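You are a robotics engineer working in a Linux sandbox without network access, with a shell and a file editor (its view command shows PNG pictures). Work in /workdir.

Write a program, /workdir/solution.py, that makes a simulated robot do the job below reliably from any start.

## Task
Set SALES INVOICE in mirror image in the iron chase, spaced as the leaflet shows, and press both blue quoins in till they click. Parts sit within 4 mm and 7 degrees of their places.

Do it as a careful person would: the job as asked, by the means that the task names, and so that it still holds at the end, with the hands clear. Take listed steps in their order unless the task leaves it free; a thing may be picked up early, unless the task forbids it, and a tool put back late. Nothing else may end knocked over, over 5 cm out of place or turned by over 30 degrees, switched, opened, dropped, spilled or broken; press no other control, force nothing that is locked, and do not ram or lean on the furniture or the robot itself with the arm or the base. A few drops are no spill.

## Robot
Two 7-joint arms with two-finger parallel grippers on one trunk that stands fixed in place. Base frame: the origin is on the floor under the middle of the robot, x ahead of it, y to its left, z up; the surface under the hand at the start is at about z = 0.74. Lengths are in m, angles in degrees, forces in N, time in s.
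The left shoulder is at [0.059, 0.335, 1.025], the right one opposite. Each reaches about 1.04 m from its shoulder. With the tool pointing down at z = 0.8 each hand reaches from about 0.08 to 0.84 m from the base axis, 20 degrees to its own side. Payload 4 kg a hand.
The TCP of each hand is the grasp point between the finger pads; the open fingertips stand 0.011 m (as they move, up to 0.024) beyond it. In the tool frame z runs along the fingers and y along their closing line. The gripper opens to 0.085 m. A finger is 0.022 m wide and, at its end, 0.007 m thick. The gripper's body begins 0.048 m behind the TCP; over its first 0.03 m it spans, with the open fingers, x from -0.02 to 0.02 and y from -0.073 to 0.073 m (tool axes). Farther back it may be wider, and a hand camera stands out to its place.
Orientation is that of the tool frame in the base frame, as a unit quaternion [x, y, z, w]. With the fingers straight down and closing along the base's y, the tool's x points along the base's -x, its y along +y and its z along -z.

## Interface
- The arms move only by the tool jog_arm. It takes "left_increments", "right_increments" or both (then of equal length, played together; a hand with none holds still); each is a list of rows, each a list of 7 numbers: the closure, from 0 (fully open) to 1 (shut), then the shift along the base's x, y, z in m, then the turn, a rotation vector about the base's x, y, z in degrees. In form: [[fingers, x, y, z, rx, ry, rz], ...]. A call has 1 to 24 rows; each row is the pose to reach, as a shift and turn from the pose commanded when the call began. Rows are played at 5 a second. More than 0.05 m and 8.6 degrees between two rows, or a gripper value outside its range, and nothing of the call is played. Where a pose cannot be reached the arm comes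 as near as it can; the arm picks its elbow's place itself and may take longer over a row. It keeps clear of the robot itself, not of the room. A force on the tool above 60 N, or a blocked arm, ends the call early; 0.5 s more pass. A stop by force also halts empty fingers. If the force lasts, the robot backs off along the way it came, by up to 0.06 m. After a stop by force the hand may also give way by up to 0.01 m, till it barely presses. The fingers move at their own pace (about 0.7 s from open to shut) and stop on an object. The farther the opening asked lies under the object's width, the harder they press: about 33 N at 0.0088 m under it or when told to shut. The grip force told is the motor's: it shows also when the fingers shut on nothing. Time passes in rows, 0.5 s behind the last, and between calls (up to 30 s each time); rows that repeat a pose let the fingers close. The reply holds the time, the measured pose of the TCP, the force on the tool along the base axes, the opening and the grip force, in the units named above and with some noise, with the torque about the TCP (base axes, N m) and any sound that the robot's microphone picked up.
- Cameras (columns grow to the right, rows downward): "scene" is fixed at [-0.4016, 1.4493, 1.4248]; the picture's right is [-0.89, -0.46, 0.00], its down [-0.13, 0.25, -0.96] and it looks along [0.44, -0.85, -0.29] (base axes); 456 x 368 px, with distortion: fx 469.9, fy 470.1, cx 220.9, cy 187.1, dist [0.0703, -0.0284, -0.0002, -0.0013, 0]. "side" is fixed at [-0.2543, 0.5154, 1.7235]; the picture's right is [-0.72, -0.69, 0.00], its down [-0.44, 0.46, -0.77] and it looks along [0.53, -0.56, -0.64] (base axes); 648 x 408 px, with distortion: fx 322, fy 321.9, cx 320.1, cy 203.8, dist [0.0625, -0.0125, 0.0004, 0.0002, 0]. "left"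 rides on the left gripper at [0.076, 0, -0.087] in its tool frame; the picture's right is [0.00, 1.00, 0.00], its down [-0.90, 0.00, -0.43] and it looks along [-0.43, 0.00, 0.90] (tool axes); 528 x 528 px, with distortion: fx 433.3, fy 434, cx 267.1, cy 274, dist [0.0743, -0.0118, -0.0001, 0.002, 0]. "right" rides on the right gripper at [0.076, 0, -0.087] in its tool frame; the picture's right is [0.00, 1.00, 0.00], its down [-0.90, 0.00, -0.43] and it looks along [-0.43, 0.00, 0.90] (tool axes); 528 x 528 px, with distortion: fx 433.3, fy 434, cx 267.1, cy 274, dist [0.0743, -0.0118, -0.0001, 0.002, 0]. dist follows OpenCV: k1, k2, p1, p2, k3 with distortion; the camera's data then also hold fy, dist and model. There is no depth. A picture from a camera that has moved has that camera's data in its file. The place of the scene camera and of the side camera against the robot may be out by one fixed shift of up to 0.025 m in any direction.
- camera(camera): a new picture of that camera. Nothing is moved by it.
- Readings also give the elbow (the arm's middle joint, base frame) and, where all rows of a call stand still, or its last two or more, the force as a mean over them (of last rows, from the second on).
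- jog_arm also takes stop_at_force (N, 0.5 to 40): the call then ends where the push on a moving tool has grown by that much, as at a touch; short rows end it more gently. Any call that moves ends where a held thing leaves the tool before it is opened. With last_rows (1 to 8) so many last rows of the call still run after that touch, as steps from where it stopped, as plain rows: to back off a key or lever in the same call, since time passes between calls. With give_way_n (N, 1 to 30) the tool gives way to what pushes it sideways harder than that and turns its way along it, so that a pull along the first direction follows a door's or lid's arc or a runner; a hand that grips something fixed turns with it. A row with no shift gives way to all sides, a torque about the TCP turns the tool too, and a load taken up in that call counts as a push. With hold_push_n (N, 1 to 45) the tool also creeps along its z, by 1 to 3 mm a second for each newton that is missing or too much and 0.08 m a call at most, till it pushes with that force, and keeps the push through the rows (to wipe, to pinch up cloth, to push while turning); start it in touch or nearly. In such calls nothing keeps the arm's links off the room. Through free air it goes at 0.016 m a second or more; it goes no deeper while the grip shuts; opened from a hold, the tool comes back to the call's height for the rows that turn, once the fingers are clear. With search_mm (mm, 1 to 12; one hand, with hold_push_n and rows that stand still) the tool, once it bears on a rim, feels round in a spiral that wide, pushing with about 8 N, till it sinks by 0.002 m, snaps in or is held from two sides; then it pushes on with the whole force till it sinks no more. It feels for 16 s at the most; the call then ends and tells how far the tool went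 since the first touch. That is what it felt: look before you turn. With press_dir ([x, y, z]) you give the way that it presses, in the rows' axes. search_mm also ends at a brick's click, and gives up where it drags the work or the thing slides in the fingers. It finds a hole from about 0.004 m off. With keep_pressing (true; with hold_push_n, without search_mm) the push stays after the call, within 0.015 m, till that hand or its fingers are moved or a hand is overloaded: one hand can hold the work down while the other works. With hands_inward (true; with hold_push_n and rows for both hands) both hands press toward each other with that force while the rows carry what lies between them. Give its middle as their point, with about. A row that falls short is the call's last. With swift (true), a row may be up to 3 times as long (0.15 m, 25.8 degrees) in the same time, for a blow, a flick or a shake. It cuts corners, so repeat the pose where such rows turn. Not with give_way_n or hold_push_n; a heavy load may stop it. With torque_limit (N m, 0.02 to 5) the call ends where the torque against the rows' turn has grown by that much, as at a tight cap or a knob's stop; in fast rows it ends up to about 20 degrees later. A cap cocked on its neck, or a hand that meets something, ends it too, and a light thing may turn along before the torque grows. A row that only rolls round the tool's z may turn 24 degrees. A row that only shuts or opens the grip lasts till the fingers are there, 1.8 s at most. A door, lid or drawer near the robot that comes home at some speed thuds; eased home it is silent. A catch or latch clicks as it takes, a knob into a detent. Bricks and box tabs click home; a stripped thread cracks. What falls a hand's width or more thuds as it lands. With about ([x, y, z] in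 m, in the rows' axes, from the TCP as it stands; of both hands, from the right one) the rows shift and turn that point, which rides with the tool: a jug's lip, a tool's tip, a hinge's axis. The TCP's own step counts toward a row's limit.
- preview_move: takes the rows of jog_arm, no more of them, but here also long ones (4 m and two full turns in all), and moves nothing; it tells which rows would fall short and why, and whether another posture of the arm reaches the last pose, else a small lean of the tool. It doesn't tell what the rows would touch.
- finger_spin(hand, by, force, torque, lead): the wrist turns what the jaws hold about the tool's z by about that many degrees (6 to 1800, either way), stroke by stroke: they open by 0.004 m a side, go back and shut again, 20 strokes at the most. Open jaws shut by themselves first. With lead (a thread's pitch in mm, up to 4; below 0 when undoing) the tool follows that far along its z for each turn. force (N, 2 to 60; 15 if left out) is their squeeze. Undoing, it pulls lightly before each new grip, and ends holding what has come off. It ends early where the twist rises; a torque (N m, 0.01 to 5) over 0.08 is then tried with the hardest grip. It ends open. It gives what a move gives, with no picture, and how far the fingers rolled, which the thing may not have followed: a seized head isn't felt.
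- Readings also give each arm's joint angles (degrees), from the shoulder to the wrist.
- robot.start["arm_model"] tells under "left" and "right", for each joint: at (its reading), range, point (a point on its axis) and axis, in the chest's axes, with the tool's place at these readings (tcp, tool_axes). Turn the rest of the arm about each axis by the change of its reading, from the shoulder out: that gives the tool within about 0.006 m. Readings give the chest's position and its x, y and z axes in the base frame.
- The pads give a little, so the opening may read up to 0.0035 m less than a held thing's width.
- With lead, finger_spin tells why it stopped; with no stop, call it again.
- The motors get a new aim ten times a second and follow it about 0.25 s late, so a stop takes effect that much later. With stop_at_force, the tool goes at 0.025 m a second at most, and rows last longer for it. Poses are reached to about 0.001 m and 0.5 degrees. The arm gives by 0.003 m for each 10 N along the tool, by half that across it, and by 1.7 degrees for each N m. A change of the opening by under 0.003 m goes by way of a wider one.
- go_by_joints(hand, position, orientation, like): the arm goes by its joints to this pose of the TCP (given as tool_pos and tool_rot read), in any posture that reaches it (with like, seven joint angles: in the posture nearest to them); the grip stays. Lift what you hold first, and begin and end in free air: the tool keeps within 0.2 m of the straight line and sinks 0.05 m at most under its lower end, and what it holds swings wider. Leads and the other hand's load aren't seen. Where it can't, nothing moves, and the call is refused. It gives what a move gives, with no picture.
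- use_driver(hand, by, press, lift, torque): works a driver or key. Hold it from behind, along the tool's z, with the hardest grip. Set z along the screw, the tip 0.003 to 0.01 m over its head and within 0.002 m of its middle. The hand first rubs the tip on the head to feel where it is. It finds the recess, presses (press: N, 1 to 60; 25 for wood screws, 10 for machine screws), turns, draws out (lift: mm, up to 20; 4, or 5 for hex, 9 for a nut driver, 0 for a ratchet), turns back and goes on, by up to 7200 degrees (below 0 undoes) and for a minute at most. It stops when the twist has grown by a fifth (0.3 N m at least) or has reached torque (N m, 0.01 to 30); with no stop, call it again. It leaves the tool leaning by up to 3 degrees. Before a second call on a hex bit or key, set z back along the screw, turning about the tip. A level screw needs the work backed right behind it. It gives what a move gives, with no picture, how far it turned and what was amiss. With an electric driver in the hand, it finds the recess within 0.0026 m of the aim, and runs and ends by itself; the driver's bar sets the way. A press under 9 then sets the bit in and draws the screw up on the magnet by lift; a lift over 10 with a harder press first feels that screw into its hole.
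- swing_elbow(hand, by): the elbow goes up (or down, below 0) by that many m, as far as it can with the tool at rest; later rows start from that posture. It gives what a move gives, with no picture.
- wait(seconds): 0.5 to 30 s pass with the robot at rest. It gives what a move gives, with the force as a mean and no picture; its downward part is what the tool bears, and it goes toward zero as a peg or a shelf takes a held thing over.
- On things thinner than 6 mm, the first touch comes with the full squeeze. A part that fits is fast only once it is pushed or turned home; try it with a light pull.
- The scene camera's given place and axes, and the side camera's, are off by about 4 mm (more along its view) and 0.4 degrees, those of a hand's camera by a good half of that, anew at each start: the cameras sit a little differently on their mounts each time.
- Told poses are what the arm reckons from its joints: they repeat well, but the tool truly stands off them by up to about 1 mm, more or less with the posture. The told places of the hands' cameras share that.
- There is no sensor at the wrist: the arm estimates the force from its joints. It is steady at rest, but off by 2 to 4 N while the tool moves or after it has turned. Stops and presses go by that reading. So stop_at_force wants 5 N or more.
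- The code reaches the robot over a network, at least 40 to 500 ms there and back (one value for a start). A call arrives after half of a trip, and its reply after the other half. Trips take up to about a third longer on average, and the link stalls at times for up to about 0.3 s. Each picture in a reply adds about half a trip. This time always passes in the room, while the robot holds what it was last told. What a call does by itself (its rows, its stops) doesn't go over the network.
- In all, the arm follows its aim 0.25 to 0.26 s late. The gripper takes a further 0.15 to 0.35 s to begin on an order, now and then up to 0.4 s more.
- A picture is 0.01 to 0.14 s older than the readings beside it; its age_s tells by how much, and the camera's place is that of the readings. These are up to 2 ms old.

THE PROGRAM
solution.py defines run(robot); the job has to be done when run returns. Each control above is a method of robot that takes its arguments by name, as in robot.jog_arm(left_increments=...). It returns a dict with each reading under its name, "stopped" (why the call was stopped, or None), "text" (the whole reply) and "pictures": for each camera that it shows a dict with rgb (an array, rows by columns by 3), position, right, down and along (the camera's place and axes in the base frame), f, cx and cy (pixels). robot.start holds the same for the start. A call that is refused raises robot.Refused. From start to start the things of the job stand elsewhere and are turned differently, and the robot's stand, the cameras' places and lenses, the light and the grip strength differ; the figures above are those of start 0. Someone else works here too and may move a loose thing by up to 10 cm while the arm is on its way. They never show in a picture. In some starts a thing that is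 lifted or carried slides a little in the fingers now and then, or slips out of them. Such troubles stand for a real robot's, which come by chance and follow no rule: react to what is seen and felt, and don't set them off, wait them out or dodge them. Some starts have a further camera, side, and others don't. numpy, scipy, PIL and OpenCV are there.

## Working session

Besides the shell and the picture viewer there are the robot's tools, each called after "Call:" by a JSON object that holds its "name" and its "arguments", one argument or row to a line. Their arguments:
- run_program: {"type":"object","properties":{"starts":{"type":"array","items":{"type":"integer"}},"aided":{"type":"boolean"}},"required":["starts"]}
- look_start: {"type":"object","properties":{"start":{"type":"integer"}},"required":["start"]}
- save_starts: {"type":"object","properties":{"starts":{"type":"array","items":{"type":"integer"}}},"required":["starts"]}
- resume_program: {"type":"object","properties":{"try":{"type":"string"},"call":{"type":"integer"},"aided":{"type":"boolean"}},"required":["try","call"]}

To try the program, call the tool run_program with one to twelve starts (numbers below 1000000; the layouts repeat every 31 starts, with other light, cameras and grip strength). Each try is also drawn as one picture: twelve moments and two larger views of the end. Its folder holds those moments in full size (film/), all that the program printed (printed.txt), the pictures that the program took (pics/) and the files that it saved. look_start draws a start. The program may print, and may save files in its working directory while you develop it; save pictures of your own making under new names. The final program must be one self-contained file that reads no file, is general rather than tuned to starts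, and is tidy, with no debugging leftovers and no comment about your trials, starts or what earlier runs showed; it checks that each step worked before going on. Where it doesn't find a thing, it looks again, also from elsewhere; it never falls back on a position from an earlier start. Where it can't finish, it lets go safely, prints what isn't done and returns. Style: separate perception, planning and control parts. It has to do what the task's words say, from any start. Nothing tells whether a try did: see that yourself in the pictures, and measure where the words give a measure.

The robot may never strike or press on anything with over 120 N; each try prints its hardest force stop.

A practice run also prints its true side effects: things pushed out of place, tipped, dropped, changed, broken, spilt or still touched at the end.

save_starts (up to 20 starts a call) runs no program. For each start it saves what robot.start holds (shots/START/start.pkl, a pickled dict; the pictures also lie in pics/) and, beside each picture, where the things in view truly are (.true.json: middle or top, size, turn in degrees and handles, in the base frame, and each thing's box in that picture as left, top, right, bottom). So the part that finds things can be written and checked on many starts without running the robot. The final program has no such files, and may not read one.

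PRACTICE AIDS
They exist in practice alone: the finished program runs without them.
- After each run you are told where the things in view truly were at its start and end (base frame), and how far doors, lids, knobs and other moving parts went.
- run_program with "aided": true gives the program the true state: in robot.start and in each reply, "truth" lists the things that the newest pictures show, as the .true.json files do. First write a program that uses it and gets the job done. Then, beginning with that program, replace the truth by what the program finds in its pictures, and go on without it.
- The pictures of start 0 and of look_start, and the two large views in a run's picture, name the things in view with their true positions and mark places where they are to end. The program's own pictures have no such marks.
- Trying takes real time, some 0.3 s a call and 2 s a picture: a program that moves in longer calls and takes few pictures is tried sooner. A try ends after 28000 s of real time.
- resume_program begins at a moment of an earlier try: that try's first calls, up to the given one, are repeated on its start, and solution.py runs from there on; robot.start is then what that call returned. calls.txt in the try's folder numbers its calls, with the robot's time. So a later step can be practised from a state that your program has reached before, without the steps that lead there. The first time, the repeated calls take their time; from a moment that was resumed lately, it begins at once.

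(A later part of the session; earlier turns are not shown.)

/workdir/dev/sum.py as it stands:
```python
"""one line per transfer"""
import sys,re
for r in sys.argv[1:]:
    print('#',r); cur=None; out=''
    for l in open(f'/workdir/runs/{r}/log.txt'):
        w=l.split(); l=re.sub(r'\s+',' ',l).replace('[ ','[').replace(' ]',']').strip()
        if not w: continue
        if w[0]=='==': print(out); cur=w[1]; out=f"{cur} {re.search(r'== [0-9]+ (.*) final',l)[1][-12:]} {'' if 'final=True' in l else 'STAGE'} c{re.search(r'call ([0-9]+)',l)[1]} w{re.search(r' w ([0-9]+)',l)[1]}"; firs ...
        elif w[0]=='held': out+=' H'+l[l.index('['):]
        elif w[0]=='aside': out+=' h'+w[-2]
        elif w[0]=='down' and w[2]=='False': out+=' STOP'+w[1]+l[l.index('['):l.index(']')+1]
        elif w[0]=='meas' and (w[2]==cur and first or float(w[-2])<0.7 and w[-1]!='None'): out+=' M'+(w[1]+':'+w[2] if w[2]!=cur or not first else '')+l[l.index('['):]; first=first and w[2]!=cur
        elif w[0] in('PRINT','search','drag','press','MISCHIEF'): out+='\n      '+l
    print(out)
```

```bash
cd /workdir && cat src/d_scene.py src/e_planning.py
```

```text
class Scene:
    """What is known of the table: the fixed things, the loose parts and, by slot, the parts that are set."""
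    SURE = 0.62              # certainty from which a measured part counts as seen

    def __init__(self):
        self.chart = Chart()
        self.chase = None
        self.leaflet = self.clutter = self.unknown = Boxes()
        self.area = np.zeros_like(self.chart.cover, bool)
        self.loose, self.forme = [], {}

    @property
    def fixtures(self):
        return CHASE_SHAPE.at(self.chase) + self.leaflet

    def forme_shape(self, but=None):
        """The parts that are set, in the chase's frame."""
        return joined(part.shape for part in self.forme.values() if part is not but)

    def obstacles(self, but=None):
        return (self.fixtures + self.clutter + self.unknown + self.forme_shape(but).at(self.chase)
                + joined(part.shape for part in self.loose if part is not but))

    def near_chase(self, point, within):
        return (abs(transform(inv(self.chase), point) - CHASE_MIDDLE) < abs(CHASE_MIDDLE) + within)[:2].all()

    def survey(self, views):
        """Find the fixed things and all loose parts in views of the whole table. False if the chase isn't found."""
        if self.chase is None and not self._find_fixtures(views):
            return False
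        chart = self.chart = Chart()
        fixed = chart.footprint(self.fixtures.grown(4 * MM))
        chart.draw(views, self.fixtures)
        bulky = cv2.morphologyEx(np.uint8(np.isin(chart.cover, (GREY, BLUE)) & ~fixed), cv2.MORPH_CLOSE, disc(25))
        bulky &= cv2.morphologyEx(bulky | ((chart.cover == UNSEEN) & ~fixed), cv2.MORPH_OPEN, disc(61))
        self.area = ~fixed & (cv2.dilate(bulky, disc(25)) == 0)
        coarse = cv2.resize(np.float32(bulky), None, fx=0.05, fy=0.05, interpolation=cv2.INTER_AREA) > 0.3
        rim = np.argwhere((coarse & (cv2.erode(np.uint8(coarse), None) == 0)).T) * 20 + 9.5
        self.clutter = Boxes([chart.pose(cell, 0, 0.03) for cell in rim], [(0.01, 0.01, 0.035)] * len(rim))
        self.loose = [part for part in self.loose if not self.is_charted(part)]
        self._explain(views)
        return True

    def _find_fixtures(self, views):
        chart, (width, depth, _) = Chart(), CHASE_PLATE.halves[0] / (2 * MM)
        chart.draw(views, Boxes())
        score, cell, yaw = chart.find_fixture(stencil(width, depth, 3), True, range(-130, -49, 2))
        guess = chart.pose(cell, yaw, CHASE_FLOOR_Z - TABLE_Z) @ frame(-CHASE_MIDDLE)
        chase, share = fit_edges(views, CHASE_OUTLINE, guess, (10, 10, 0, 0, 0, 3), CHASE_SHAPE)
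        dev("chase found", round(score, 2), round(share, 2), (chase[:3, 3] / MM).round(1))  # DEV
        if score < 0.9 or share < 0.15:
            return False
        foot = np.pad(np.ones((104, 15), np.float32), ((3, 3), (4, 0)), constant_values=-1)
        beside = ~chart.footprint(CHASE_SHAPE.at(chase))
        score, cell, yaw = chart.find_fixture(foot / foot.size, beside, range(-20, 21))
        dev("leaflet", round(score, 2), yaw)  # DEV
        if score < 0.4:
            return False
        self.chase, self.leaflet = chase, LEAFLET_SHAPE.at(chart.pose(cell, yaw, 0) @ frame(-0.022 * X))
        return True

    def is_charted(self, part):
        """Whether the part stands upright on the open table, where the chart can tell what it is."""
        return part.stands_on(TABLE_Z) and self.area[self.chart.footprint(part.shape)].mean() > 0.9

    def update(self, view, afresh_at=None):
        """Take a new view into the chart. What stands at the given point is identified anew."""
        def still_known(part):
            return (np.mean(self.chart.cover[self.chart.footprint(part.shape)] == TABLE) < 0.4
                    and (afresh_at is None or norm(part.pose[:2, 3] - afresh_at[:2]) > 0.025))

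        fallen = [part for part in self.loose if not self.is_charted(part)]
        hiding = self.fixtures + self.forme_shape().at(self.chase) + joined(part.shape for part in fallen).grown(3 * MM)
        self.chart.draw([view], hiding)
        self.loose = [part for part in self.loose if part in fallen or still_known(part)]
        self._explain([view])

    def _explain(self, views):
        """Name the blobs of the chart that no known part accounts for; the rest stay as unknown things."""
        chart = self.chart
        for _ in range(3):
            known = chart.footprint(joined(part.shape for part in self.loose).grown(5 * MM))
            blobs = chart.blobs((chart.cover >= GREY) & self.area & ~known)
            parts = [views and confirmed(chart.identify(cells), views) for cells in blobs]
            self.loose += filter(None, parts)
            if not any(parts):
                break
        rectangles = [cv2.minAreaRect(cells) for cells, part in zip(blobs, parts) if not part]
        self.unknown = Boxes([chart.pose(middle, yaw, 0.015) for middle, _, yaw in rectangles],
                             [(a * MM / 2, b * MM / 2, 0.015) for _, (a, b), _ in rectangles])

    def add(self, part):
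        self.loose.append(part)
        self._explain([])

    def remove(self, part):
        self.loose.remove(part)
        self.chart.cover[self.chart.footprint(part.shape.grown(8 * MM))] = TABLE
        self._explain([])

    def register(self, view, hidden=Boxes(), trust=0.3):
        """Shift the view so that the chase in it lies where it is known to be; the camera learns from that.

        Height is hard to tell from one view, so it is corrected only as far as the view is trusted.
        """
        shape = CHASE_SHAPE + self.forme_shape().grown(MM)
        in_sight = view.shows(transform(self.chase, CHASE_OUTLINE.points), shape.at(self.chase) + hidden)
        edges_each_way = abs(CHASE_OUTLINE.tangents[in_sight, :2]).sum(0).min()
        seen, share = fit_edges([view], CHASE_OUTLINE, self.chase, (5, 5, 5, 0, 0, 1.5), shape, hidden)
        dev("register", self, seen, share, edges_each_way)  # DEV
        if share > 0.5 and edges_each_way > 25:
            error = transform(seen, CHASE_MIDDLE) - transform(self.chase, CHASE_MIDDLE)
            view.camera.offset = view.camera.offset - trust * error
            seen = shifted(seen, (trust - 1) * error[2] * Z)
            view.move(self.chase @ inv(fit_edges([view], CHASE_OUTLINE, seen, (2, 2, 0, 0, 0, 0.5), shape, hidden)[0]))

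    def remeasure(self, view, slots):
        """Measure the parts in these slots anew. Returns the slots whose parts were seen to stand in the chase."""
        seen = set()
        for slot in slots:
            part = self.forme[slot]
            neighbours = self.forme_shape(but=part)
            dark_gaps = neighbours.grown(1.5 * MM).at(frame(-8 * MM * Z))
            others = (CHASE_SHAPE + neighbours.grown(-0.5 * MM) + dark_gaps).at(self.chase)
            found = measured(view, Part(part.kind, self.chase @ part.pose), others)
            dev("measured", view, self, slot, found, others)  # DEV
            if found.certainty > self.SURE:
                part.pose = inv(self.chase) @ found.pose
                seen.add(slot)
        return seen

    def search(self, views, kind, near, radius):
        parts = self.loose + [Part(part.kind, self.chase @ part.pose) for part in self.forme.values()]
        found = search(views, kind, near, radius, self.fixtures + self.clutter, parts)
        dev("search", views, found, near, radius, self.fixtures + self.clutter, parts)  # DEV
        return found


def confirmed(part, views):
    """The part as the edges in the best view of it place it; None if they don't bear it out."""
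    if part is None:
        return None
    corners = part.kind.bounds.at(part.pose).corners()[0]
    view = max(views, key=lambda view: view.shows(corners, Boxes()).sum() - distance(view.pose, part.pose))
    pose, share = fit_edges([view], part.kind.outline, part.pose, (4, 4, 0, 0, 0, 6), part.kind.shape)
    return Part(part.kind, pose, share) if share > 0.5 else None


# ======================================================================================================
# Planning
# ======================================================================================================

HOVER = 0.05                 # height above the table at which parts are carried and looked at
TRAVEL_OPENING = 0.06
TABLE_TOP = Boxes([frame((0.6, 0, TABLE_Z - 0.05))], [(0.6, 1.0, 0.05)])


class Reach:
    """Which tool poses an arm can take with its elbow up and a little out.

    `failures` are poses at which a step went wrong; after two of them, the neighbourhood is avoided.
    """

    def __init__(self, start, name):
        model = start["arm_model"][name]
        chest = frame(start["chest position"], np.transpose(start["chest axes"]))
        points = transform(chest, [*model["point"], model["tcp"]])[1::2]
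        self.shoulder, self.side = points[0], np.sign(points[0, 1])
        self.upper, self.fore, self.hand = norm(np.diff(points, axis=0), axis=1)
        self.failures = []

    def elbow(self, tool, swivel=np.radians(30)):
        """Where the elbow is for this pose of the tool, and by how much the arm could stretch further."""
        to_wrist = tool[:3, 3] - self.hand * tool[:3, 2] - self.shoulder
        span, ahead = norm(to_wrist), unit(to_wrist)
        out = unit(np.cross(Z, ahead))
        along = (self.upper ** 2 - self.fore ** 2 + span ** 2) / (2 * span)
        aside = np.cos(swivel) * np.cross(ahead, out) + self.side * np.sin(swivel) * out
        return (self.shoulder + along * ahead + np.sqrt(max(self.upper ** 2 - along ** 2, 0)) * aside,
                self.upper + self.fore - span)

    def allows(self, tool, in_passing=False):
        """A pose to work at must leave more room to the joints' limits than one that is only passed."""
        elbow, spare = self.elbow(tool)
        if not (0.006 if in_passing else 0.014) < spare < 0.49:
            return False
        forearm = unit(tool[:3, 3] - self.hand * tool[:3, 2] - elbow)
        bend, hinge = angle_between(forearm, tool[:3, 2]), np.cross(tool[:3, 2], forearm)
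        roll = signed_angle(hinge, tool[:3, 1], tool[:3, 2])
        if abs(signed_angle(np.cross(forearm, elbow - self.shoulder), hinge, forearm)) > 125:
            return False
        if in_passing:
            return abs(roll) < 170 and 10 < bend < 119
        failed = sum(distance(tool, pose) < 0.02 and norm(rotation_between(tool, pose)) < 12 for pose in self.failures)
        return abs(roll) < 160 and 18 < bend < 113 and failed < 2


def lean(tool):
    """Rotation vector, in degrees, that tips the tool from straight down to where it points."""
    return unit(np.cross(-Z, tool[:3, 2])) * angle_between(tool[:3, 2], -Z)


def heading(tool):
    """The tool's turn about the vertical, apart from its lean."""
    return signed_angle(Y, Rotation.from_rotvec(-lean(tool), degrees=True).apply(tool[:3, 1]), Z)


def tool_pose(position, yaw=0.0, tip=np.zeros(3)):
    return frame(position) @ turn(unit(tip), norm(tip)) @ turn(Z, yaw) @ TOOL_DOWN


def glide(start, end, step=0.04, long_way=False, count=1):
    """Evenly spaced tool poses after the start up to the end, turning the short or the long way round."""
    first, last = (np.array([*pose[:3, 3], heading(pose), *lean(pose)]) for pose in (start, end))
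    change = last - first
    change[3] = wrapped(change[3]) - 360 * long_way * np.sign(wrapped(change[3]))
    count = int(np.ceil(max(norm(change[:3]) / step, (abs(change[3]) + 0.6 * norm(change[4:])) / 8,
                            norm(change[4:]) / 6, count)))
    return [tool_pose(at[:3], at[3], at[4:]) for at in np.linspace(first, first + change, count + 1)[1:]]


def route(reach, start, end, moving, obstacles):
    """Tool poses that take the moving boxes from the start to the end clear of the obstacles, or None."""
    def drawn_in(pose, back, up):
        return shifted(pose, back * unit((reach.shoulder - pose[:3, 3]) * (1, 1, 0)) + up * Z)

    obstacles += TABLE_TOP
    margin = min(0.008, *(moving.at(pose).gap(obstacles) - MM for pose in (start, end)))
    detours = [(0, 0), (0.015, 0.03), (0.06, 0.02), (0.12, 0.04), (0.2, 0.1)]
    for out, back in sorted(itertools.product(detours, repeat=2), key=np.sum):
        a, b = drawn_in(start, *out), drawn_in(end, *back)
        for long_way in (False, True):
            path = glide(start, a, count=0) * any(out) + glide(a, b, long_way=long_way) + glide(b, end) * any(back)
            if (all(reach.allows(pose, in_passing=True) for pose in path[1:])
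                    and all(moving.at(pose).gap(obstacles) > margin for pose in path)):
                return path
    return None


def hover_over(tool, floor=TABLE_Z):
    return shifted(tool, (TABLE_Z + HOVER - floor) * Z)


def reaches(hand, tool, floor=TABLE_Z):
    return hand.reach.allows(tool) and hand.reach.allows(hover_over(tool, floor))


def has_room(tool, opening, obstacles, floor=TABLE_Z):
    return (hand_boxes(opening).at(tool).gap(obstacles + TABLE_TOP, 2 * MM) > 1.5 * MM
            and hand_boxes(opening).at(shifted(tool, 0.015 * Z)).gap(obstacles, 2 * MM) > 1.5 * MM
            and hand_boxes(TRAVEL_OPENING).at(hover_over(tool, floor)).gap(obstacles, 7 * MM) > 6 * MM)


@dataclass
class Grasp:
    tool: np.ndarray
    width: float
    opening: float           # of the fingers on their way down
    cost: float
    askew: bool = False      # the pads don't meet the part's sides squarely


def lean_cost(degrees):
    return degrees / 12 + np.minimum(degrees, 35) ** 3 / 10000


def grasp_frames(part):
    """For each way of closing the fingers on the part from above: a tool frame in the middle of the part's
    body, and the body's length, width and height in that frame."""
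    body = part.kind.body.at(part.pose)
    axes, size = part.pose[:3, :3].T, 2 * body.halves[0]
    upright = np.argmax(abs(axes[:, 2]))
    up = axes[upright] * np.sign(axes[upright, 2])
    for (across, along), sign in itertools.product(itertools.permutations({0, 1, 2} - {upright}), (1, -1)):
        if size[across] < 0.07:
            closing = sign * axes[across]
            yield (frame(body.poses[0, :3, 3], np.column_stack([np.cross(up, closing), closing, -up])),
                   size[along], part.kind.size[across], size[upright])


def top_grasps(part, askew_too=False):
    """Ways to take a part by its top edge, so that the fingers stay above its future neighbours; best first."""
    frames = list(grasp_frames(part))
    attitudes = [(pitch, 0) for pitch in range(-55, 56, 5)]
    attitudes += itertools.product(range(-50, 51, 10), (-10, 10, -18, 18, -25, 25, -32, 32) * askew_too)
    attitudes = [(lean_cost(np.hypot(pitch, roll)) + abs(roll) / 2, pitch, roll) for pitch, roll in attitudes]
    options = [(effort + abs(offset) / 0.02 + 1.5 * (width > length) + tightness, index, pitch, roll, offset, depth, room)
               for index, (_, length, width, _) in enumerate(frames)
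               for offset in (0, -0.004, 0.004, -0.014, 0.014, -0.028, 0.028, -0.042, 0.042, -0.058, 0.058)
               if abs(offset) <= max(length / 2 - 0.012, 0)
               for effort, pitch, roll in attitudes
               for depth, room, tightness in ((0.007, 0.006, 0), (0.007, 0.0035, 2), (0.005, 0.0025, 4))]
    for cost, index, pitch, roll, offset, depth, room in sorted(options):
        (middle, _, width, height), slope = frames[index], np.sin(np.radians(pitch))
        depth += width / 2 * np.sin(np.radians(abs(roll))) - 0.004 * abs(slope)
        tool = (middle @ frame((offset + PAD_HALF_WIDTH * slope, 0, depth - height / 2)) @ turn(X, roll)
                @ turn(Y, pitch) @ frame(-fingertip_reach(width) * Z))
        yield Grasp(tool, width, width + 2 * room, cost, roll != 0)


def turning_grasps(part):
    """Slanting ways to take a part by its middle, with which it can be given a quarter turn; best first."""
    options = [Grasp(middle @ turn(Y, sign * pitch) @ frame((depth - fingertip_reach(width)) * Z), width,
                     width + 0.012, abs(pitch - 45) / 10 + (0.004 - depth) / 0.003)
               for middle, _, width, _ in grasp_frames(part) for sign in (1, -1) for pitch in (35, 45, 55)
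               for depth in (0.004, 0.002, 0, -0.002, -0.004, -0.006)]
    return sorted(options, key=lambda grasp: grasp.cost)


@dataclass
class Transfer:
    """One hand takes a part with a grasp and brings it to a goal: in the chase, or on the table for a new grip."""
    hand: "Hand"
    part: Part
    grasp: Grasp
    goal: np.ndarray
    final: bool


def goal_costs(goals, grip):
    """For goals (pairs of a part's pose and a cost): the poses, the tool's poses and the whole costs; best first."""
    poses = np.reshape([pose for pose, _ in goals], (-1, 4, 4))
    tools = poses @ inv(grip)
    leans = angle_between(tools[:, :3, 2], -Z)
    costs = lean_cost(leans) + [cost for _, cost in goals]
    return [(poses[i], tools[i], costs[i]) for i in np.argsort(costs) if leans[i] < 57]


def plan_transfer(hands, scene, part, grasps, goals, final=False, limit=np.inf):
    """The cheapest way to bring the part to one of the goals, or None."""
    around = scene.obstacles(but=part)
    at_goal, floor = (scene.leaflet, CHASE_FLOOR_Z) if final else (around, TABLE_Z)
    best = None
    for grasp in grasps:
        if grasp.cost >= limit:
            break
        able = [hand for hand in hands if reaches(hand, grasp.tool)]
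        for hand in able if able and has_room(grasp.tool, grasp.opening, around) else ():
            way = 2 * distance(hand.pose, hover_over(grasp.tool)) + norm(rotation_between(hand.pose, grasp.tool)) / 180
            fetching = grasp.cost + way + (way > 0.04)
            for goal, tool, cost in goal_costs(goals, inv(grasp.tool) @ part.pose):
                if fetching + cost >= limit:
                    break
                if reaches(hand, tool, floor) and has_room(tool, grasp.opening, at_goal, floor):
                    best, limit = Transfer(hand, part, grasp, goal, final), fetching + cost
    return best


def table_goals(scene, part, attitude):
    """Free spots before the chase where the part can lie with the same side up as in the attitude, best so turned."""
    around, kind = scene.obstacles(but=part), part.kind
    spots = sorted(itertools.product(np.arange(0.34, 0.56, 0.02), np.arange(-0.39, 0.31, 0.03)),
                   key=lambda spot: norm(np.subtract(spot, (0.47, 0))))
    height, goals = TABLE_Z + kind.bounds.at(attitude).extents()[0, 2], []
    for yaw in (0, 45, -45, 90, -90, 135, -135, 180):
        axes = turn(Z, yaw) @ frame(axes=attitude[:3, :3])
        poses = (frame((*spot, height)) @ axes for spot in spots)
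        free = (pose for pose in poses if kind.bounds.at(pose).gap(around) > 0.028)
        cost = min(norm(rotation_between(axes @ symmetry, attitude)) for symmetry in kind.symmetries) / 30
        goals += [(pose, cost + rank / 2) for rank, pose in enumerate(itertools.islice(free, 0, 20, 4))]
    return goals


def plan_setting(hands, scene, part, slot):
    """The next transfer that gets the part toward the slot: straight there, or to a handier pose on the table."""
    place = scene.chase @ slot.pose
    if not part.stands_on(TABLE_Z):
        return plan_righting(hands, scene, part, place)
    direct = [(place @ symmetry, 0) for symmetry in part.kind.symmetries]
    handy = part.pose[0, 3] < scene.chase[0, 3] - 0.15
    return (plan_transfer(hands, scene, part, top_grasps(part), direct, True, limit=30 if handy else 16)
            or plan_transfer(hands, scene, part, top_grasps(part, True), table_goals(scene, part, place)))


def plan_righting(hands, scene, part, place):
    """A transfer that lays a fallen part on a free spot of the table, if possible a quarter turn nearer to upright."""
    turns_left = np.array([0, 1, 1, 1, 1, 2] if part.kind.size[1] < 0.07 else [0, 1, 1, 2, 2, 2])
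    ups = RESTING[:, 2, :3]
    now = np.argmax(ups @ part.pose[2, :3])
    better = RESTING[(turns_left < turns_left[now]) & (abs(ups @ ups[now]) < 0.5)]
    if ups[now] @ part.pose[2, :3] > 0.996 and len(better):
        goals = [goal for attitude in better for goal in table_goals(scene, part, place @ attitude)]
        if plan := plan_transfer(hands, scene, part, turning_grasps(part), goals):
            return plan
    return plan_transfer(hands, scene, part, top_grasps(part, True), table_goals(scene, part, place @ RESTING[now]))


def plan_putting_down(hand, scene):
    """A pose on a free spot of the table for what the hand holds, or None."""
    load, around = hand.load, scene.obstacles()
    attitudes = scene.chase @ RESTING[np.argsort(-RESTING[:, 2, :3] @ (hand.pose @ load.pose)[2, :3])]
    return next((goal for attitude in attitudes
                 for goal, tool, _ in goal_costs(table_goals(scene, load, attitude), load.pose)
                 if reaches(hand, tool) and has_room(tool, hand.opening + 0.012, around)), None)


@dataclass
class Insertion:
    """Tool poses at which a held part is lowered and to which it is slid, and the ways it is then pressed."""
    lowered: np.ndarray
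    near: np.ndarray
    presses: list


def plan_insertion(scene, slot, goal, grip, width):
    """The part goes down beside its neighbours till the fingertips are just above them, and is slid up to them.

    It is pressed against those that it overlaps in height; from any others it keeps a little distance.
    """
    goal, ways, body = inv(scene.chase) @ goal, np.diag(slot.inward)[:2], slot.kind.body
    solids, tool = CHASE_SHAPE + scene.forme_shape(), goal @ inv(grip)
    packed = CHASE_SHAPE + joined(other.kind.body.at(other.pose) for other in scene.forme)
    asides = [-MM * np.array(steps) @ ways for steps in sorted(itertools.product(range(3, 13), repeat=2), key=sum)]
    aside = max(asides, key=lambda by: body.at(shifted(goal, by + 0.008 * Z)).gap(solids, enough=3 * MM))
    hand = hand_boxes(width + 0.004) + finger_boxes(width - 0.004)
    sweep = hand.at(shifted(tool, aside)) + hand.at(shifted(tool, 0.002 * slot.inward))
    height = next((h for h in np.arange(1, 25, 0.25) * MM if sweep.at(frame(h * Z)).gap(solids) > 1.4 * MM), 0.025)
    probe = body.grown(-2 * MM).at(shifted(goal, height * Z))
    presses = [scene.chase[:3, :3] @ way for way in ways if probe.at(frame(0.005 * way)).gap(packed) < 0]
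    dev("aside", aside / MM, "height", round(height / MM, 1), len(presses))  # DEV
    return Insertion(scene.chase @ shifted(tool, height * Z + aside),
                     scene.chase @ shifted(tool, height * Z - 1.6 * MM * slot.inward), presses)


def plan_view(hands, scene, point, earlier=(), backs=(0.09, 0.15), slants=(0, 35)):
    """A hand and a tool pose from which its camera sees the point, from another side than in the earlier views."""
    around, options = scene.obstacles() + TABLE_TOP, []
    for hand, yaw, tip, nod, back in itertools.product(hands, range(0, 360, 30), (0, 15, 30), (0, 20), backs):
        outward = unit((point - hand.reach.shoulder) * (1, 1, 0))
        tool = tool_pose(point, yaw, tip * np.cross(outward, Z)) @ turn(Y, -nod) @ frame(-back * Z)
        sight = unit((tool @ CAMERA_MOUNT)[:3, 3] - point)
        slant = angle_between(sight, Z)
        novelty = min([75] + [angle_between(sight, unit(view.origin - point)) for view in earlier])
        options.append(((tip + nod) / 15 + 20 * abs(back - backs[0]) + 3 * distance(hand.pose, tool)
                        + abs(wrapped(yaw - heading(hand.pose))) / 120 + abs(slant - np.clip(slant, *slants)) / 4
                        - novelty / 6, hand, tool))
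    return next(((hand, tool) for _, hand, tool in sorted(options, key=lambda option: option[0])
                 if hand.reach.allows(tool) and hand_boxes(TRAVEL_OPENING).at(tool).gap(around) > 0.01), None)


def plan_touch(hands, part, around):
    """A hand and a tool pose, as upright as may be, with the shut fingertips on the middle of the part's top."""
    above = part.pose[:3, 3] + Z
    point = above - part.shape.hit(above, -Z[None])[0] * Z
    square = heading(next(grasp_frames(part))[0])
    for tip, yaw in itertools.product(range(0, 61, 5), (90, -90, 0, 180)):
        for hand in sorted(hands, key=lambda hand: distance(hand.pose, part.pose)):
            outward = unit((point - hand.reach.shoulder) * (1, 1, 0))
            tool = tool_pose(point, square + yaw, tip * np.cross(outward, Z)) @ frame(-fingertip_reach(0) * Z)
            tool = shifted(tool, (point[2] - finger_boxes(0).at(tool).corners()[..., 2].min()) * Z)
            if reaches(hand, tool) and has_room(tool, 0, around.grown(-MM)):
                return hand, tool
    return None


def plan_freeing(scene, part):
    """A shift that gives a part that can't be gripped more room, and brings it nearer to the robot."""
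    around = scene.obstacles(but=part)
    beside = around[around.corners()[..., 2].max(1) > part.shape.corners()[..., 2].min() + 3 * MM]
    return max((0.025 * turn(Z, yaw)[:3, 0] for yaw in range(0, 360, 15)),
               key=lambda by: sum(part.shape.at(frame(share * by)).gap(beside) for share in (0.3, 0.6, 1)) - by[0] / 3)


def survey_stations(reach, shift):
    """Tool poses from which one hand's camera sees its half of the table."""
    columns = (0.02, 0.24, 0.46) if reach.side > 0 else (-0.58, -0.37, -0.16)
    for x, tip, ys in ((0.42, 15, columns), (0.66, -10, columns[::-1])):
        for y in ys:
            position = np.array([x, y, TABLE_Z + 0.28]) + shift
            outward = reach.side * signed_angle(X, (position - reach.shoulder) * (1, 1, 0), Z)
            yield tool_pose(position, reach.side * max(0, outward + 5), tip * Y)


def rest_pose(reach):
    return tool_pose(reach.shoulder * (1, 1, 0) + (0.4, reach.side * 0.16, TABLE_Z + 0.16), reach.side * 90)
```

```bash
cd /workdir && cat src/f_control.py; cat dev/make.sh dev/build.py; ls dev
```

```text
# ======================================================================================================
# Control
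# ======================================================================================================

class Setback(Exception):
    """A step didn't work; it may be tried again."""


class Lost(Setback):
    """A part isn't where it should be; it is probably near the point."""

    def __init__(self, why, kind, point):
        super().__init__(f"the {kind.name} {why}")
        self.kind, self.point = kind, point


class Hand:
    """One arm with its gripper and camera. `load` is the part that it holds, in the tool frame."""
    MOST_ROWS = 24
    EASY_POSTURE = (-40, 29, -25, 95, 15, 60, 98)

    def __init__(self, robot, name):
        self.robot, self.name = robot, name
        self.reach, self.reply = Reach(robot.start, name), robot.start
        self.closure, self.load, self.held_width = 0.0, None, 0.0
        self.camera = self.view = self.told_at_view = None

    @property
    def told_pose(self):
        axes = Rotation.from_quat(self.reply[self.name + "_tool_rot"]).as_matrix()
        return frame(self.reply[self.name + "_tool_pos"], axes)

    @property
    def pose(self):
        """The tool's pose, in the same reckoning as the last view."""
        return self.view.tool @ inv(self.told_at_view) @ self.told_pose if self.view else self.told_pose

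    @property
    def opening(self):
        return self.reply[self.name + "_opening"]

    def picture(self):
        return self.robot.camera(camera=self.name)["pictures"][self.name]

    def look(self):
        self.view, self.told_at_view = View(self.picture(), self.camera, self.opening), self.told_pose
        return self.view

    def rows(self, path, opening=None):
        if opening is not None:
            self.closure = float(np.clip(1 - opening / FULL_OPENING, 0, 1))
        now = self.pose
        return {self.name + "_increments": [[self.closure, *map(float, pose[:3, 3] - now[:3, 3]),
                                             *map(float, rotation_between(now, pose))] for pose in path]}

    def follow(self, path, opening=None, **options):
        """Move through the poses, with these options of jog_arm. True if the end was reached."""
        while path:
            path = glide(self.pose, path[0], step=0.048) + path[1:]
            start, stretch, path = self.pose, path[:self.MOST_ROWS], path[self.MOST_ROWS:]
            dev("follow", self, stretch)  # DEV
            self.reply = self.robot.jog_arm(**self.rows(stretch, opening), **options)
            if self.load and (self.opening < self.held_width - 0.007 or "left the tool" in str(self.reply["stopped"])):
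                load, self.load = self.load, None
                behind = min(0.05, distance(start, self.pose)) * unit((start - self.pose)[:3, 3])
                self.set_opening(TRAVEL_OPENING)
                raise Lost("slipped out of the fingers", load.kind, (self.pose @ load.pose)[:3, 3] + behind)
            if self.reply["stopped"] or distance(self.pose, stretch[-1]) > 0.01:
                return False
        return True

    def go(self, pose, step=0.04, **how):
        return self.follow(glide(self.pose, pose, step), **how)

    def shift(self, by, step=0.02, **how):
        return self.go(shifted(self.pose, by), step, **how)

    @property
    def twisted(self):
        return abs(np.subtract(self.reply[self.name + "_joint angles"], self.EASY_POSTURE)).max() > 100

    def untwist(self):
        """Go, high above the table, into a posture in which all joints are far from their limits."""
        pose = shifted(rest_pose(self.reach), 0.1 * Z)
        try:
            self.reply = self.robot.go_by_joints(
                hand=self.name, position=pose[:3, 3].tolist(), like=list(self.EASY_POSTURE),
                orientation=Rotation.from_matrix(pose[:3, :3]).as_quat().tolist())
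        except self.robot.Refused as refusal:
            print("The arm keeps its posture:", refusal)

    def set_opening(self, opening):
        self.follow([self.pose] * 3, opening)

    def descend(self, pose, height, force, opening=None):
        """Come straight down onto the pose from this height above it. Returns how far above it the tool was stopped."""
        above = shifted(pose, height * Z)
        arrived = self.follow(glide(self.pose, above) + glide(above, pose, 0.005), opening, stop_at_force=force)
        dev("descend", self, pose, arrived)  # DEV
        short = (self.pose - pose)[2, 3]
        return 0 if arrived and short < 2.5 * MM else max(distance(self.pose, pose), 0.1 * MM)

    def take(self, part, grasp):
        """Grip the part and lift it."""
        if self.descend(grasp.tool, 0.035, 8, grasp.opening) < 1.5 * MM:
            self.set_opening(grasp.width - 0.012)
            dev("grip", self, grasp)  # DEV
            if -0.005 < self.opening - grasp.width < (0.008 if grasp.askew else 0.0028 if part.kind.plain else 0.0014):
                self.load, self.held_width = Part(part.kind, inv(grasp.tool) @ part.pose), grasp.width
                self.shift(HOVER * Z)
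                return
            self.set_opening(max(grasp.opening, self.opening + 0.004))
        self.reach.failures.append(grasp.tool)
        self.shift(HOVER * Z)
        raise Lost("was not between the fingers", part.kind, part.pose[:3, 3])

    def press_against(self, ways):
        """Press the held part sideways onto its neighbours, and ease off, so that the arm doesn't spring when it lets go."""
        aim = shifted(self.pose, 2.2 * MM * sum(ways))
        self.go(aim, MM)
        pressed, lag = self.pose, (aim - self.pose)[:3, 3]
        self.shift(-sum(way * (max(way @ lag, 0) + 0.9 * MM) for way in ways), MM)
        dev("pressed", lag / MM, "eased", (self.pose - pressed)[:3, 3] / MM)  # DEV

    def let_go(self, room):
        """Open the fingers by this much, and wider only once they are above the part."""
        self.load = None
        self.set_opening(self.opening + room)
        self.shift(0.015 * Z)
        self.shift(0.035 * Z, step=0.01, opening=max(TRAVEL_OPENING, self.opening))

    def drag(self, tool, by):
        """Put the shut fingertips on a part at this tool pose, and draw it along under a light push."""
        self.go(shifted(tool, 0.012 * Z), 0.008, opening=0)
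        self.go(shifted(tool, -0.002 * Z), 0.002, stop_at_force=5)
        self.follow([self.pose] * 4 + glide(self.pose, shifted(self.pose, by), 0.002), hold_push_n=7,
                    press_dir=[0, 0, -1])
        dev("drag", self, tool, by)  # DEV
        self.shift(0.006 * Z - 1.5 * MM * unit(by), 0.002)
        self.shift(HOVER * Z)

    def push_knob(self, tool, force):
        """Push down with the shut fingertips from this tool pose. True if a click was heard."""
        self.go(shifted(tool, 0.008 * Z), 0.008, opening=0)
        self.go(shifted(tool, -(0.005 + 0.0003 * force) * Z), 0.002, stop_at_force=force)
        dev("press", self, tool)  # DEV
        heard = self.reply["text"]
        self.shift(HOVER * Z)
        return any(sound in heard + self.reply["text"] for sound in ("snap", "click"))


def move_together(hands, poses):
    """Move both open hands straight to their poses at once, high above the table."""
    count = max(len(glide(hand.pose, pose)) for hand, pose in zip(hands, poses))
    while count > 0:
        rows = {}
        for hand, pose in zip(hands, poses):
            path = glide(hand.pose, pose, count=count) + [pose]
            rows.update(hand.rows(path[:min(count + 1, Hand.MOST_ROWS)], FULL_OPENING))
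        reply = hands[0].robot.jog_arm(**rows)
        for hand in hands:
            hand.reply = reply
        count -= Hand.MOST_ROWS


#!/bin/bash
cd /workdir/dev && python -m pyflakes ../src/f_control.py 2>/dev/null | grep -v "undefined name"; python smoke.py 2>&1 | tail -12 && cd .. && python dev/build.py "$@"
"""build.py [final] : joins src/*.py into solution.py; lines ending in '# DEV' and dev/hooks.py only in dev builds"""
import glob,sys,re
def source(dev=True,hooks=False):
    s=''.join(open(f).read() for f in sorted(glob.glob('/workdir/src/*.py')))
    if not dev: s=''.join(l for l in s.splitlines(True) if not l.rstrip().endswith('# DEV'))
    if hooks: s+='\n\n'+open('/workdir/dev/hooks.py').read().replace('__MISCHIEF__',next((a for a in sys.argv[1:] if a[0]=='0'),'0'))
    return s.rstrip()+'\n'
if __name__=='__main__':
    final='final' in sys.argv
    s=source(not final,not final); compile(s,'solution.py','exec'); open('/workdir/solution.py','w').write(s); print(len(s.splitlines()),'lines')
build.py
calib_chase.py
calib_fing.py
calls.py
cam.py
col.py
core0.py
ed.py
glyphs.py
glyphs2.py
hooks.py
kin_test.py
last.py
lib.py
make.sh
mini.py
mount0.pkl
odd.py
see.py
sheet.py
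smoke.py
sol.py
sum.py
t0.py
t1.py
t10.py
t11.py
t2.py
t3.py
t4.py
t5.py
t6.py
t7.py
t8.py
t9.py
tile.py
tmp.py
trace.py
```

```bash
cd /workdir && cat dev/see.py | head -40; cat dev/hooks.py; cd dev && python see.py 015_start15 524 -34 118 126
```

```text
"""see.py run x y [from to]: crops of all pictures that show a point (mm)"""
from lib import *
r=Run(sys.argv[1]); P=np.array([[float(sys.argv[2])*MM,float(sys.argv[3])*MM,0.755]]); a,b=map(int,sys.argv[4:6] or (0,9999)); ims=[]
for n in [k for k,c in enumerate(r.L['calls'],1) if c[0]=='camera' and a<=k<=b]:
    p=r.pic(n); d=np.array([p['right'],p['down'],p['along']])@(P[0]-p['position']); u,w=d[:2]/d[2]*p['f']+(p['cx'],p['cy'])
    if d[2]>0 and 10<u<518 and 10<w<400:
        h=int(min(260,0.06*p['f']/d[2])); im=cv2.resize(cv2.getRectSubPix(p['rgb'][...,::-1].copy(),(2*h,2*h),(u,w)),(200,200)); cv2.putText(im,str(n),(4,14),0,0.5,(0,255,255)); ims.append(im)
print(len(ims)); sheet([ims[i] for i in sorted(set(np.linspace(0,len(ims)-1,16).astype(int)))],min(8,len(ims)))
import pickle, time, traceback
np.set_printoptions(suppress=True, linewidth=200, precision=1)
LOG = {"calls": [], "events": [], "text": []}
def say(*a):
    LOG["text"].append(" ".join(str(x) for x in a))
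_print = print
def print(*a):
    say("PRINT", *a)
def _err(a, b):
    d = inv(a) @ b
    return np.r_[d[:3, 3] / MM, np.degrees(Rotation.from_matrix(d[:3, :3]).as_rotvec())].round(1)
def _draw(view, items, name):
    im = cv2.resize(np.clip(view.rgb[..., ::-1], 0, 255).astype("uint8"), None, fx=2, fy=2, interpolation=cv2.INTER_CUBIC)
    block = joined(s.at(p) for _, p, s, _ in items)
    for outline, pose, shape, col in items:
        P = transform(pose, outline.points)
        for u, v in (view.project(P[view.shows(P, block)]) + 0.5) * 2 - 0.5:
            cv2.circle(im, (int(round(u)), int(round(v))), 1, col, -1)
    cv2.imwrite(f"o{len(LOG['calls']):03d}_{name}.jpg", im)
def dev(tag, *a):
    n = len(LOG["calls"])
    if tag == "job":
        LOG["job"] = a[0]
    elif tag == "plan":
        slot, p = a
        say(f"== {LOG['job'].slots.index(slot)} {slot.kind.name} {p.hand.name} final={p.final} at", (p.part.pose[:3, 3] / MM).round(1), "yaw", round(np.degrees(np.arctan2(p.part.pose[1, 0], p.part.pose[0, 0])), 1),
            "head", round(heading(p.grasp.tool)), "lean", lean(p.grasp.tool).round(), "w", round(p.grasp.width / MM, 1), "cost", round(p.grasp.cost, 1), "call", n, "t", p.hand.reply["time_s"])
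        LOG["events"].append((tag, n, slot.kind.name, p.hand.name, p.part.pose, p.grasp.tool, p.goal, p.final))
    elif tag == "grip":
        say("   grip d", round((a[0].opening - a[1].width) / MM, 1))
    elif tag == "held":
        hand, load = a
        g0, g1, view = hand.load.pose, load.pose, hand.view
        say("   held", n, np.r_[(g1 - g0)[:3, 3] / MM, rotation_between(g0, g1)[1]].round(1), round(load.certainty, 2))
        LOG["events"].append((tag, n, load.kind.name, g0, g1))
        _draw(view, [(load.kind.outline, view.tool @ g1, load.kind.shape, (0, 255, 0))], "held")
    elif tag == "register":
        scene, seen, share, vis = a
        say("   chase", n, _err(scene.chase, seen)[[0, 1, 2, 5]], round(share, 2), round(vis, 2))
    elif tag == "descend":
        hand, pose, ok = a
        say("   down", n, ok, ((hand.pose - pose)[:3, 3] / MM).round(1), np.round(hand.reply[hand.name + "_joint angles"]).astype(int))
    elif tag == "measured":
        view, scene, slot, found, others = a
        i, m = LOG["job"].slots.index(slot), colour_match(view, found, others)
        pose = inv(scene.chase) @ found.pose
        say("   meas", n, i, slot.kind.name[-6:], ((pose - slot.pose)[:2, 3] / MM).round(1), (slot.holds(pose, 0, 0), round(slot.angle, 1))[1], round(found.certainty, 2), m and round(m, 2))
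        LOG["events"].append((tag, n, i, view.tool, found.pose, found.certainty, m))
    elif tag == "set":
        view, scene, slot = a
        _draw(view, [(CHASE_OUTLINE, scene.chase, CHASE_SHAPE, (0, 255, 255))] + [(p.kind.outline, scene.chase @ p.pose, p.kind.shape, (0, 255, 0)) for p in scene.forme.values()], "set")
    elif tag == "search":
        views, p, near, radius, fixtures, parts = a
        for v in views:
            v.n = getattr(v, "n", n)
        say("   search", n, p.kind.name, len(views), (p.pose[:3, 3] / MM).round(1), p.pose[2, :3].round(2).tolist(), round(p.certainty, 2))
        LOG["events"].append((tag, n, [(v.n, v.tool) for v in views], p.kind.name, near, radius, (fixtures.poses, fixtures.halves), [(q.kind.name, q.pose) for q in parts], p.pose, p.certainty))
        _draw(views[-1], [(p.kind.outline, p.pose, p.kind.shape, (0, 255, 0))], "search")
    elif tag == "press":
        say("   press", n, ((a[0].pose - a[1])[:3, 3] / MM).round(1), a[0].reply[a[0].name + "_ft_force"], "lean", lean(a[1]).round())
    elif tag == "drag":
        say("   drag", n, ((a[0].pose - a[1])[:3, 3] / MM).round(1), "by", a[2] / MM, a[0].reply[a[0].name + "_ft_force"], "lean", lean(a[1]).round())
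    elif tag == "follow":
        _mischief(*a)
    else:
        say("  ", tag, *a)
MISCHIEF = __MISCHIEF__
_rng = np.random.default_rng()
def _mischief(hand, stretch):
    """Fault injection for testing the recovery code: let go of the load in mid-carry."""
    if not hand.load or norm((stretch[-1] - hand.pose)[:2, 3]) < 0.1 or _rng.random() > MISCHIEF or LOG.setdefault("drops", 0) >= 5:
        return
    LOG["drops"] += 1
    path = stretch[:_rng.integers(3, len(stretch) + 1)]
    hand.reply = hand.robot.jog_arm(**hand.rows(path))
    here = hand.pose
    tip = _rng.choice([0, 50]) * (here[0, 3] < 0.62)
    closure = hand.closure
    if tip:
        axis = unit(np.array([*_rng.normal(size=2), 0]))
        hand.reply = hand.robot.jog_arm(**hand.rows(glide(here, tool_pose(here[:3, 3] + 0.02 * Z, heading(here), tip * axis))[:24]))
    hand.reply = hand.robot.jog_arm(**hand.rows([hand.pose] * 3, hand.opening + 0.01))
    hand.closure = closure
    say("MISCHIEF", len(LOG["calls"]), hand.load.kind.name, tip, (here[:3, 3] / MM).round())
    stretch[:] = (glide(hand.pose, here) + [here] * 3)[:24]
class Spy:
    def __init__(self, robot):
        self._r, self.start, self.Refused = robot, robot.start, robot.Refused
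    def __getattr__(self, name):
        def call(**kw):
            r = getattr(self._r, name)(**kw)
            LOG["calls"].append((name, kw, {k: v for k, v in r.items() if k != "pictures"}))
            extra = [l for l in r["text"].split("\n") if l and not l.startswith(("left", "right", "chest", "time"))]
            if extra and name != "camera":
                say("   !", len(LOG["calls"]), name, " | ".join(extra)[:230])
            return r
        return call
_run = run
def run(robot):
    t = time.process_time()
    try:
        _run(Spy(robot))
    except Exception:
        say("PRINT", traceback.format_exc())
    finally:
        job = LOG.pop("job")
        LOG["cameras"] = {h.name: vars(h.camera) for h in job.hands if h.camera}
        LOG["chase"] = job.scene.chase
        pickle.dump(LOG, open("log.pkl", "wb"))
        open("log.txt", "w").write("\n".join(LOG["text"]) + "\n")
        _print("\n".join(l[6:] for l in LOG["text"] if l.startswith("PRINT"))[-500:], "\ncpu", round(time.process_time() - t), "set", len(job.scene.forme), "locked", len(job.locked))
4
```

View /workdir/view/a.png

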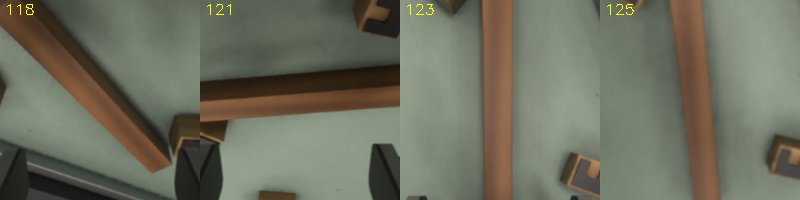

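```bash
cd /workdir && python dev/sum.py 015_start10 | head -40; grep -n "" runs/015_start10/log.txt | sed -n 150,215p
```

```text
# 015_start10

0  stick right  c26 w16 H[-0.8 0.1 -0.9 -0.1] 0.86 h5.8 M[1. -1.1] 0.4 0.85 1.0
1 spacer right  c41 w18
      MISCHIEF 46 lead spacer 0 [443. -258. 826.]
      PRINT Setback: the lead spacer slipped out of the fingers
      search 50 lead spacer 1 [442. -257.6 749.4] [-1.0, -0.0, 0.01] 1.39
      search 52 lead spacer 2 [441.7 -257.9 749.4] [-1.0, -0.0, 0.01] 1.25
      search 54 lead spacer 3 [441.1 -258.7 749.3] [1.0, 0.0, 0.0] 1.06
      search 57 lead spacer 4 [441.2 -259. 749.3] [1.0, 0.0, 0.0] 1.0
1  spacer left STAGE c59 w34
      MISCHIEF 65 lead spacer 50 [448. -134. 818.]
      PRINT Setback: the lead spacer slipped out of the fingers
      search 69 lead spacer 1 [413.6 -159.6 759.9] [0.48, 0.83, 0.29] 1.15
      search 71 lead spacer 2 [413. -158.4 749.3] [0.0, 0.0, 1.0] 0.98
      PRINT Setback: the hand didn't get through
1 spacer right  c77 w18 H[0.9 0.2 -0.6 0.] 1.0 h5.5 M[0.4 -0.2] 0.1 0.87 1.0
2 tter S right  c92 w22 H[-0.1 0.2 -0.5 -0.6] 0.88 h7.0 M[1.2 -0.9] 0.3 0.84 0.84
3 etter E left  c108 w19 H[-0.1 0. 0.7 -0.7] 0.84 h10.8 M[1.7 -0.8] 0.3 0.78 0.78
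4 tter L right  c124 w18 H[-0.2 0. -0.6 -0.6] 0.81 h11.8 M[2.5 -0.7] 0.7 0.86 0.86
5 tter A right  c139 w26 H[0.1 0. 2.1 0.2] 0.9 h9.0 M[1.5 -0.9] 0.9 0.91 0.91
6 etter S left  c155 w34 H[-0.1 0. -0.9 -1.] 0.87 h13.8 M[0.9 -2.5] 1.6 0.83 0.83
7 spacer right  c175 w18
      MISCHIEF 181 lead spacer 50 [520. -145. 825.]
      PRINT Setback: the lead spacer slipped out of the fingers
      search 185 lead spacer 1 [444.2 -127.9 749.7] [0.0, 0.02, 1.0] 1.3
      search 187 lead spacer 2 [444.2 -128. 749.7] [0.0, -0.02, 1.0] 1.05
      search 189 lead spacer 3 [444.4 -129. 749.3] [1.0, 0.0, 0.0] 0.78
      search 192 lead spacer 4 [444.2 -129.4 749.3] [0.0, -0.0, 1.0] 0.82
7 spacer right  c194 w18 H[0.1 0.1 1.1 0.5] 0.98 h12.2 M[1.5 -0.7] 0.1 0.66 1.0
8 s rule right  c210 w12 H[-0.7 -0. 1.4 -1.3] 0.9 h12.0 M223:0[1.5 0.1] 0.0 0.68 1.0 M[1.2 -1.3] 0.5 0.73 1.0
9 etter E left  c226 w19 H[1.2 -0.1 -1. 2.3] 0.69 h4.0 M[1.1 -1.7] 0.6 0.81 0.87
      drag 245 [6.8 0.6 5.4] by [5.7 1.3 -0.] [0.2, 0.1, 0.8] lean [-0. -0. 0.] M249:8[-0.1 3.3] 5.1 0.56 0.63 M252:8[-1.6 0.3] 0.4 0.11 0.82 M254:8[-1.9 -1.4] 2.0 0.39 0.95
      search 254 brass rule 3 [651.7 -58.2 770.5] [-0.86, 0.09, 0.5] 1.82
      PRINT Setback: the brass rule doesn't stand in its place
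      search 256 brass rule 1 [653. -59.3 773.4] [-0.77, 0.14, 0.62] 1.89
      search 258 brass rule 2 [652.2 -58.8 771.8] [0.77, -0.11, 0.63] 1.83
      search 261 brass rule 3 [652.1 -58.3 770.8] [-0.83, 0.1, 0.54] 1.84
      search 264 brass rule 4 [652.4 -58.6 771.6] [0.8, -0.1, 0.59] 1.75
8 ss rule left STAGE c265 w23
150:   meas 239 0  stick [ 0.8 -0.2] 0.0 0.85 1.0
151:   meas 239 7 spacer [ 1.2 -0.5] 1.3 -0.08 None
152:   meas 239 8 s rule [-0.7 -3.7] 1.9 0.92 1.0
153:   meas 239 9 tter E [ 1.1 -1.7] 0.6 0.81 0.87
154:   chase 242 [-0.4  0.6 -0.1 -0.2] 0.93 212.0
155:   ! 244 jog_arm stopped in row 5 (right hand): the force on the tool changed by as much as was asked; the commanded pose now lies on the row's line, as far along as the tool got
156:   drag 245 [6.8 0.6 5.4] by [ 5.7  1.3 -0. ] [0.2, 0.1, 0.8] lean [-0. -0.  0.]
157:   chase 249 [-0.4  0.3  0.1 -0.1] 0.93 203.0
158:   meas 249 8 s rule [-0.1  3.3] 5.1 0.56 0.63
159:   chase 252 [ 1.7  0.6 -0.3 -0.3] 0.88 109.0
160:   meas 252 8 s rule [-1.6  0.3] 0.4 0.11 0.82
161:   chase 254 [ 1.1  1.2  0.2 -0.3] 0.95 156.0
162:   meas 254 8 s rule [-1.9 -1.4] 2.0 0.39 0.95
163:   search 254 brass rule 3 [651.7 -58.2 770.5] [-0.86, 0.09, 0.5] 1.82
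164:PRINT Setback: the brass rule doesn't stand in its place
165:   chase 256 [ 0.8  1.  -0.3 -0.2] 0.93 375.0
166:   search 256 brass rule 1 [653.  -59.3 773.4] [-0.77, 0.14, 0.62] 1.89
167:   chase 258 [ 0.7  0.2  0.1 -0.2] 0.88 182.0
168:   search 258 brass rule 2 [652.2 -58.8 771.8] [0.77, -0.11, 0.63] 1.83
169:   chase 261 [ 0.2 -0.2 -0.3 -0.3] 0.91 215.0
170:   search 261 brass rule 3 [652.1 -58.3 770.8] [-0.83, 0.1, 0.54] 1.84
171:   chase 264 [-0.3 -0.8 -0.7  0.1] 0.85 261.0
172:   search 264 brass rule 4 [652.4 -58.6 771.6] [0.8, -0.1, 0.59] 1.75
173:== 8 brass rule left final=False at [652.4 -58.6 771.6] yaw -177.3 head 83 lean [  2. -37.   0.] w 23.3 cost 0.0 call 265 t 559.1
174:   down 266 True [ 0.2  0.1 -0.3] [59 57 24 83 24 21 26]
175:   grip d -3.8
176:PRINT Setback: the brass rule slipped out of the fingers
177:   chase 271 [ 0.2  0.3 -0.5 -0. ] 0.91 185.0
178:   search 271 brass rule 1 [650.2 -57.3 771.7] [0.98, -0.18, -0.03] 1.94
179:   chase 273 [ 0.6 -0.2 -0.2 -0.1] 0.87 262.0
180:   search 273 brass rule 2 [647.7 -57.2 771.7] [-0.98, 0.18, -0.01] 1.7
181:   chase 276 [ 0.6  0.6  0.1 -0.2] 0.91 180.0
182:   search 276 brass rule 3 [651.3 -56.9 770. ] [0.94, -0.15, -0.29] 1.46
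183:   chase 279 [-0.7  0.1  0.2  0. ] 0.87 234.0
184:   search 279 brass rule 4 [651.4 -56.8 769.8] [0.93, -0.14, -0.33] 1.45
185:   chase 282 [ 0.2 -0.5 -0.1 -0.3] 0.85 202.0
186:   drag 285 [ -4.4 -20.2 -12. ] by [ -6.5 -24.1   0. ] [0.7, 1.5, 6.1] lean [-0. -0.  0.]
187:PRINT Setback: the brass rule had to be drawn free
188:   chase 289 [ 0.2 -0.6  0.  -0.2] 0.91 376.0
189:   search 289 brass rule 1 [644.3 -72.1 770. ] [-0.99, 0.16, 0.0] 1.7
190:   chase 291 [-0.   0.4  0.  -0.3] 0.88 244.0
191:   search 291 brass rule 2 [647.4 -79.8 758.3] [-1.0, 0.0, 0.0] 1.6
192:   chase 294 [ 0.9  0.9  0.2 -0.3] 0.92 203.0
193:   search 294 brass rule 3 [647.4 -79.8 758.3] [-1.0, 0.0, 0.0] 1.45
194:   chase 296 [-1.   0.1 -0.4 -0. ] 0.89 176.0
195:   search 296 brass rule 4 [647.4 -79.7 758.3] [1.0, 0.0, 0.0] 1.4
196:   chase 298 [ 0.5  0.2  0.3 -0.3] 0.92 147.0
197:   ! 300 jog_arm stopped in row 7 (right hand): the force on the tool changed by as much as was asked; the commanded pose now lies on the row's line, as far along as the tool got
198:   drag 301 [-21.   -5.    0.1] by [-24.1  -6.5   0. ] [5.0, 1.0, 8.1] lean [-0. -0.  0.]
199:PRINT Setback: the brass rule had to be drawn free
200:   chase 305 [ 0.2 -0.2 -0.2 -0.2] 0.92 405.0
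201:   search 305 brass rule 1 [629.3 -79.6 758.3] [1.0, 0.0, 0.0] 1.77
202:   chase 307 [ 0.4  0.2  0.1 -0.2] 0.88 209.0
203:   search 307 brass rule 2 [628.5 -80.  758.3] [1.0, 0.0, 0.0] 1.68
204:   chase 310 [ 0.9  1.8  0.1 -0.3] 0.92 152.0
205:   search 310 brass rule 3 [628.7 -79.4 758.6] [1.0, -0.0, 0.0] 1.73
206:   chase 312 [-0.4  0.4 -0.4 -0.2] 0.9 188.0
207:   search 312 brass rule 4 [628.6 -79.8 758.3] [-1.0, 0.0, 0.0] 1.64
208:== 8 brass rule right final=False at [628.6 -79.8 758.3] yaw -7.8 head -98 lean [45. -6.  0.] w 23.3 cost 2.7 call 313 t 739.9
209:   down 314 True [-0.6  0.1 -0.2] [-27  73 -56  87  15  30  74]
210:   grip d 0.2
211:MISCHIEF 318 brass rule 0 [509. -49. 879.]
212:PRINT Setback: the brass rule slipped out of the fingers
213:   chase 322 [ 0.1 -0.4  0.2 -0.3] 0.72 390.0
214:   search 322 brass rule 1 [515.5 -98.4 761.4] [-0.97, 0.2, -0.16] 2.05
215:   search 324 brass rule 2 [515.1 -97.9 762.4] [0.97, -0.21, -0.09] 2.03
```

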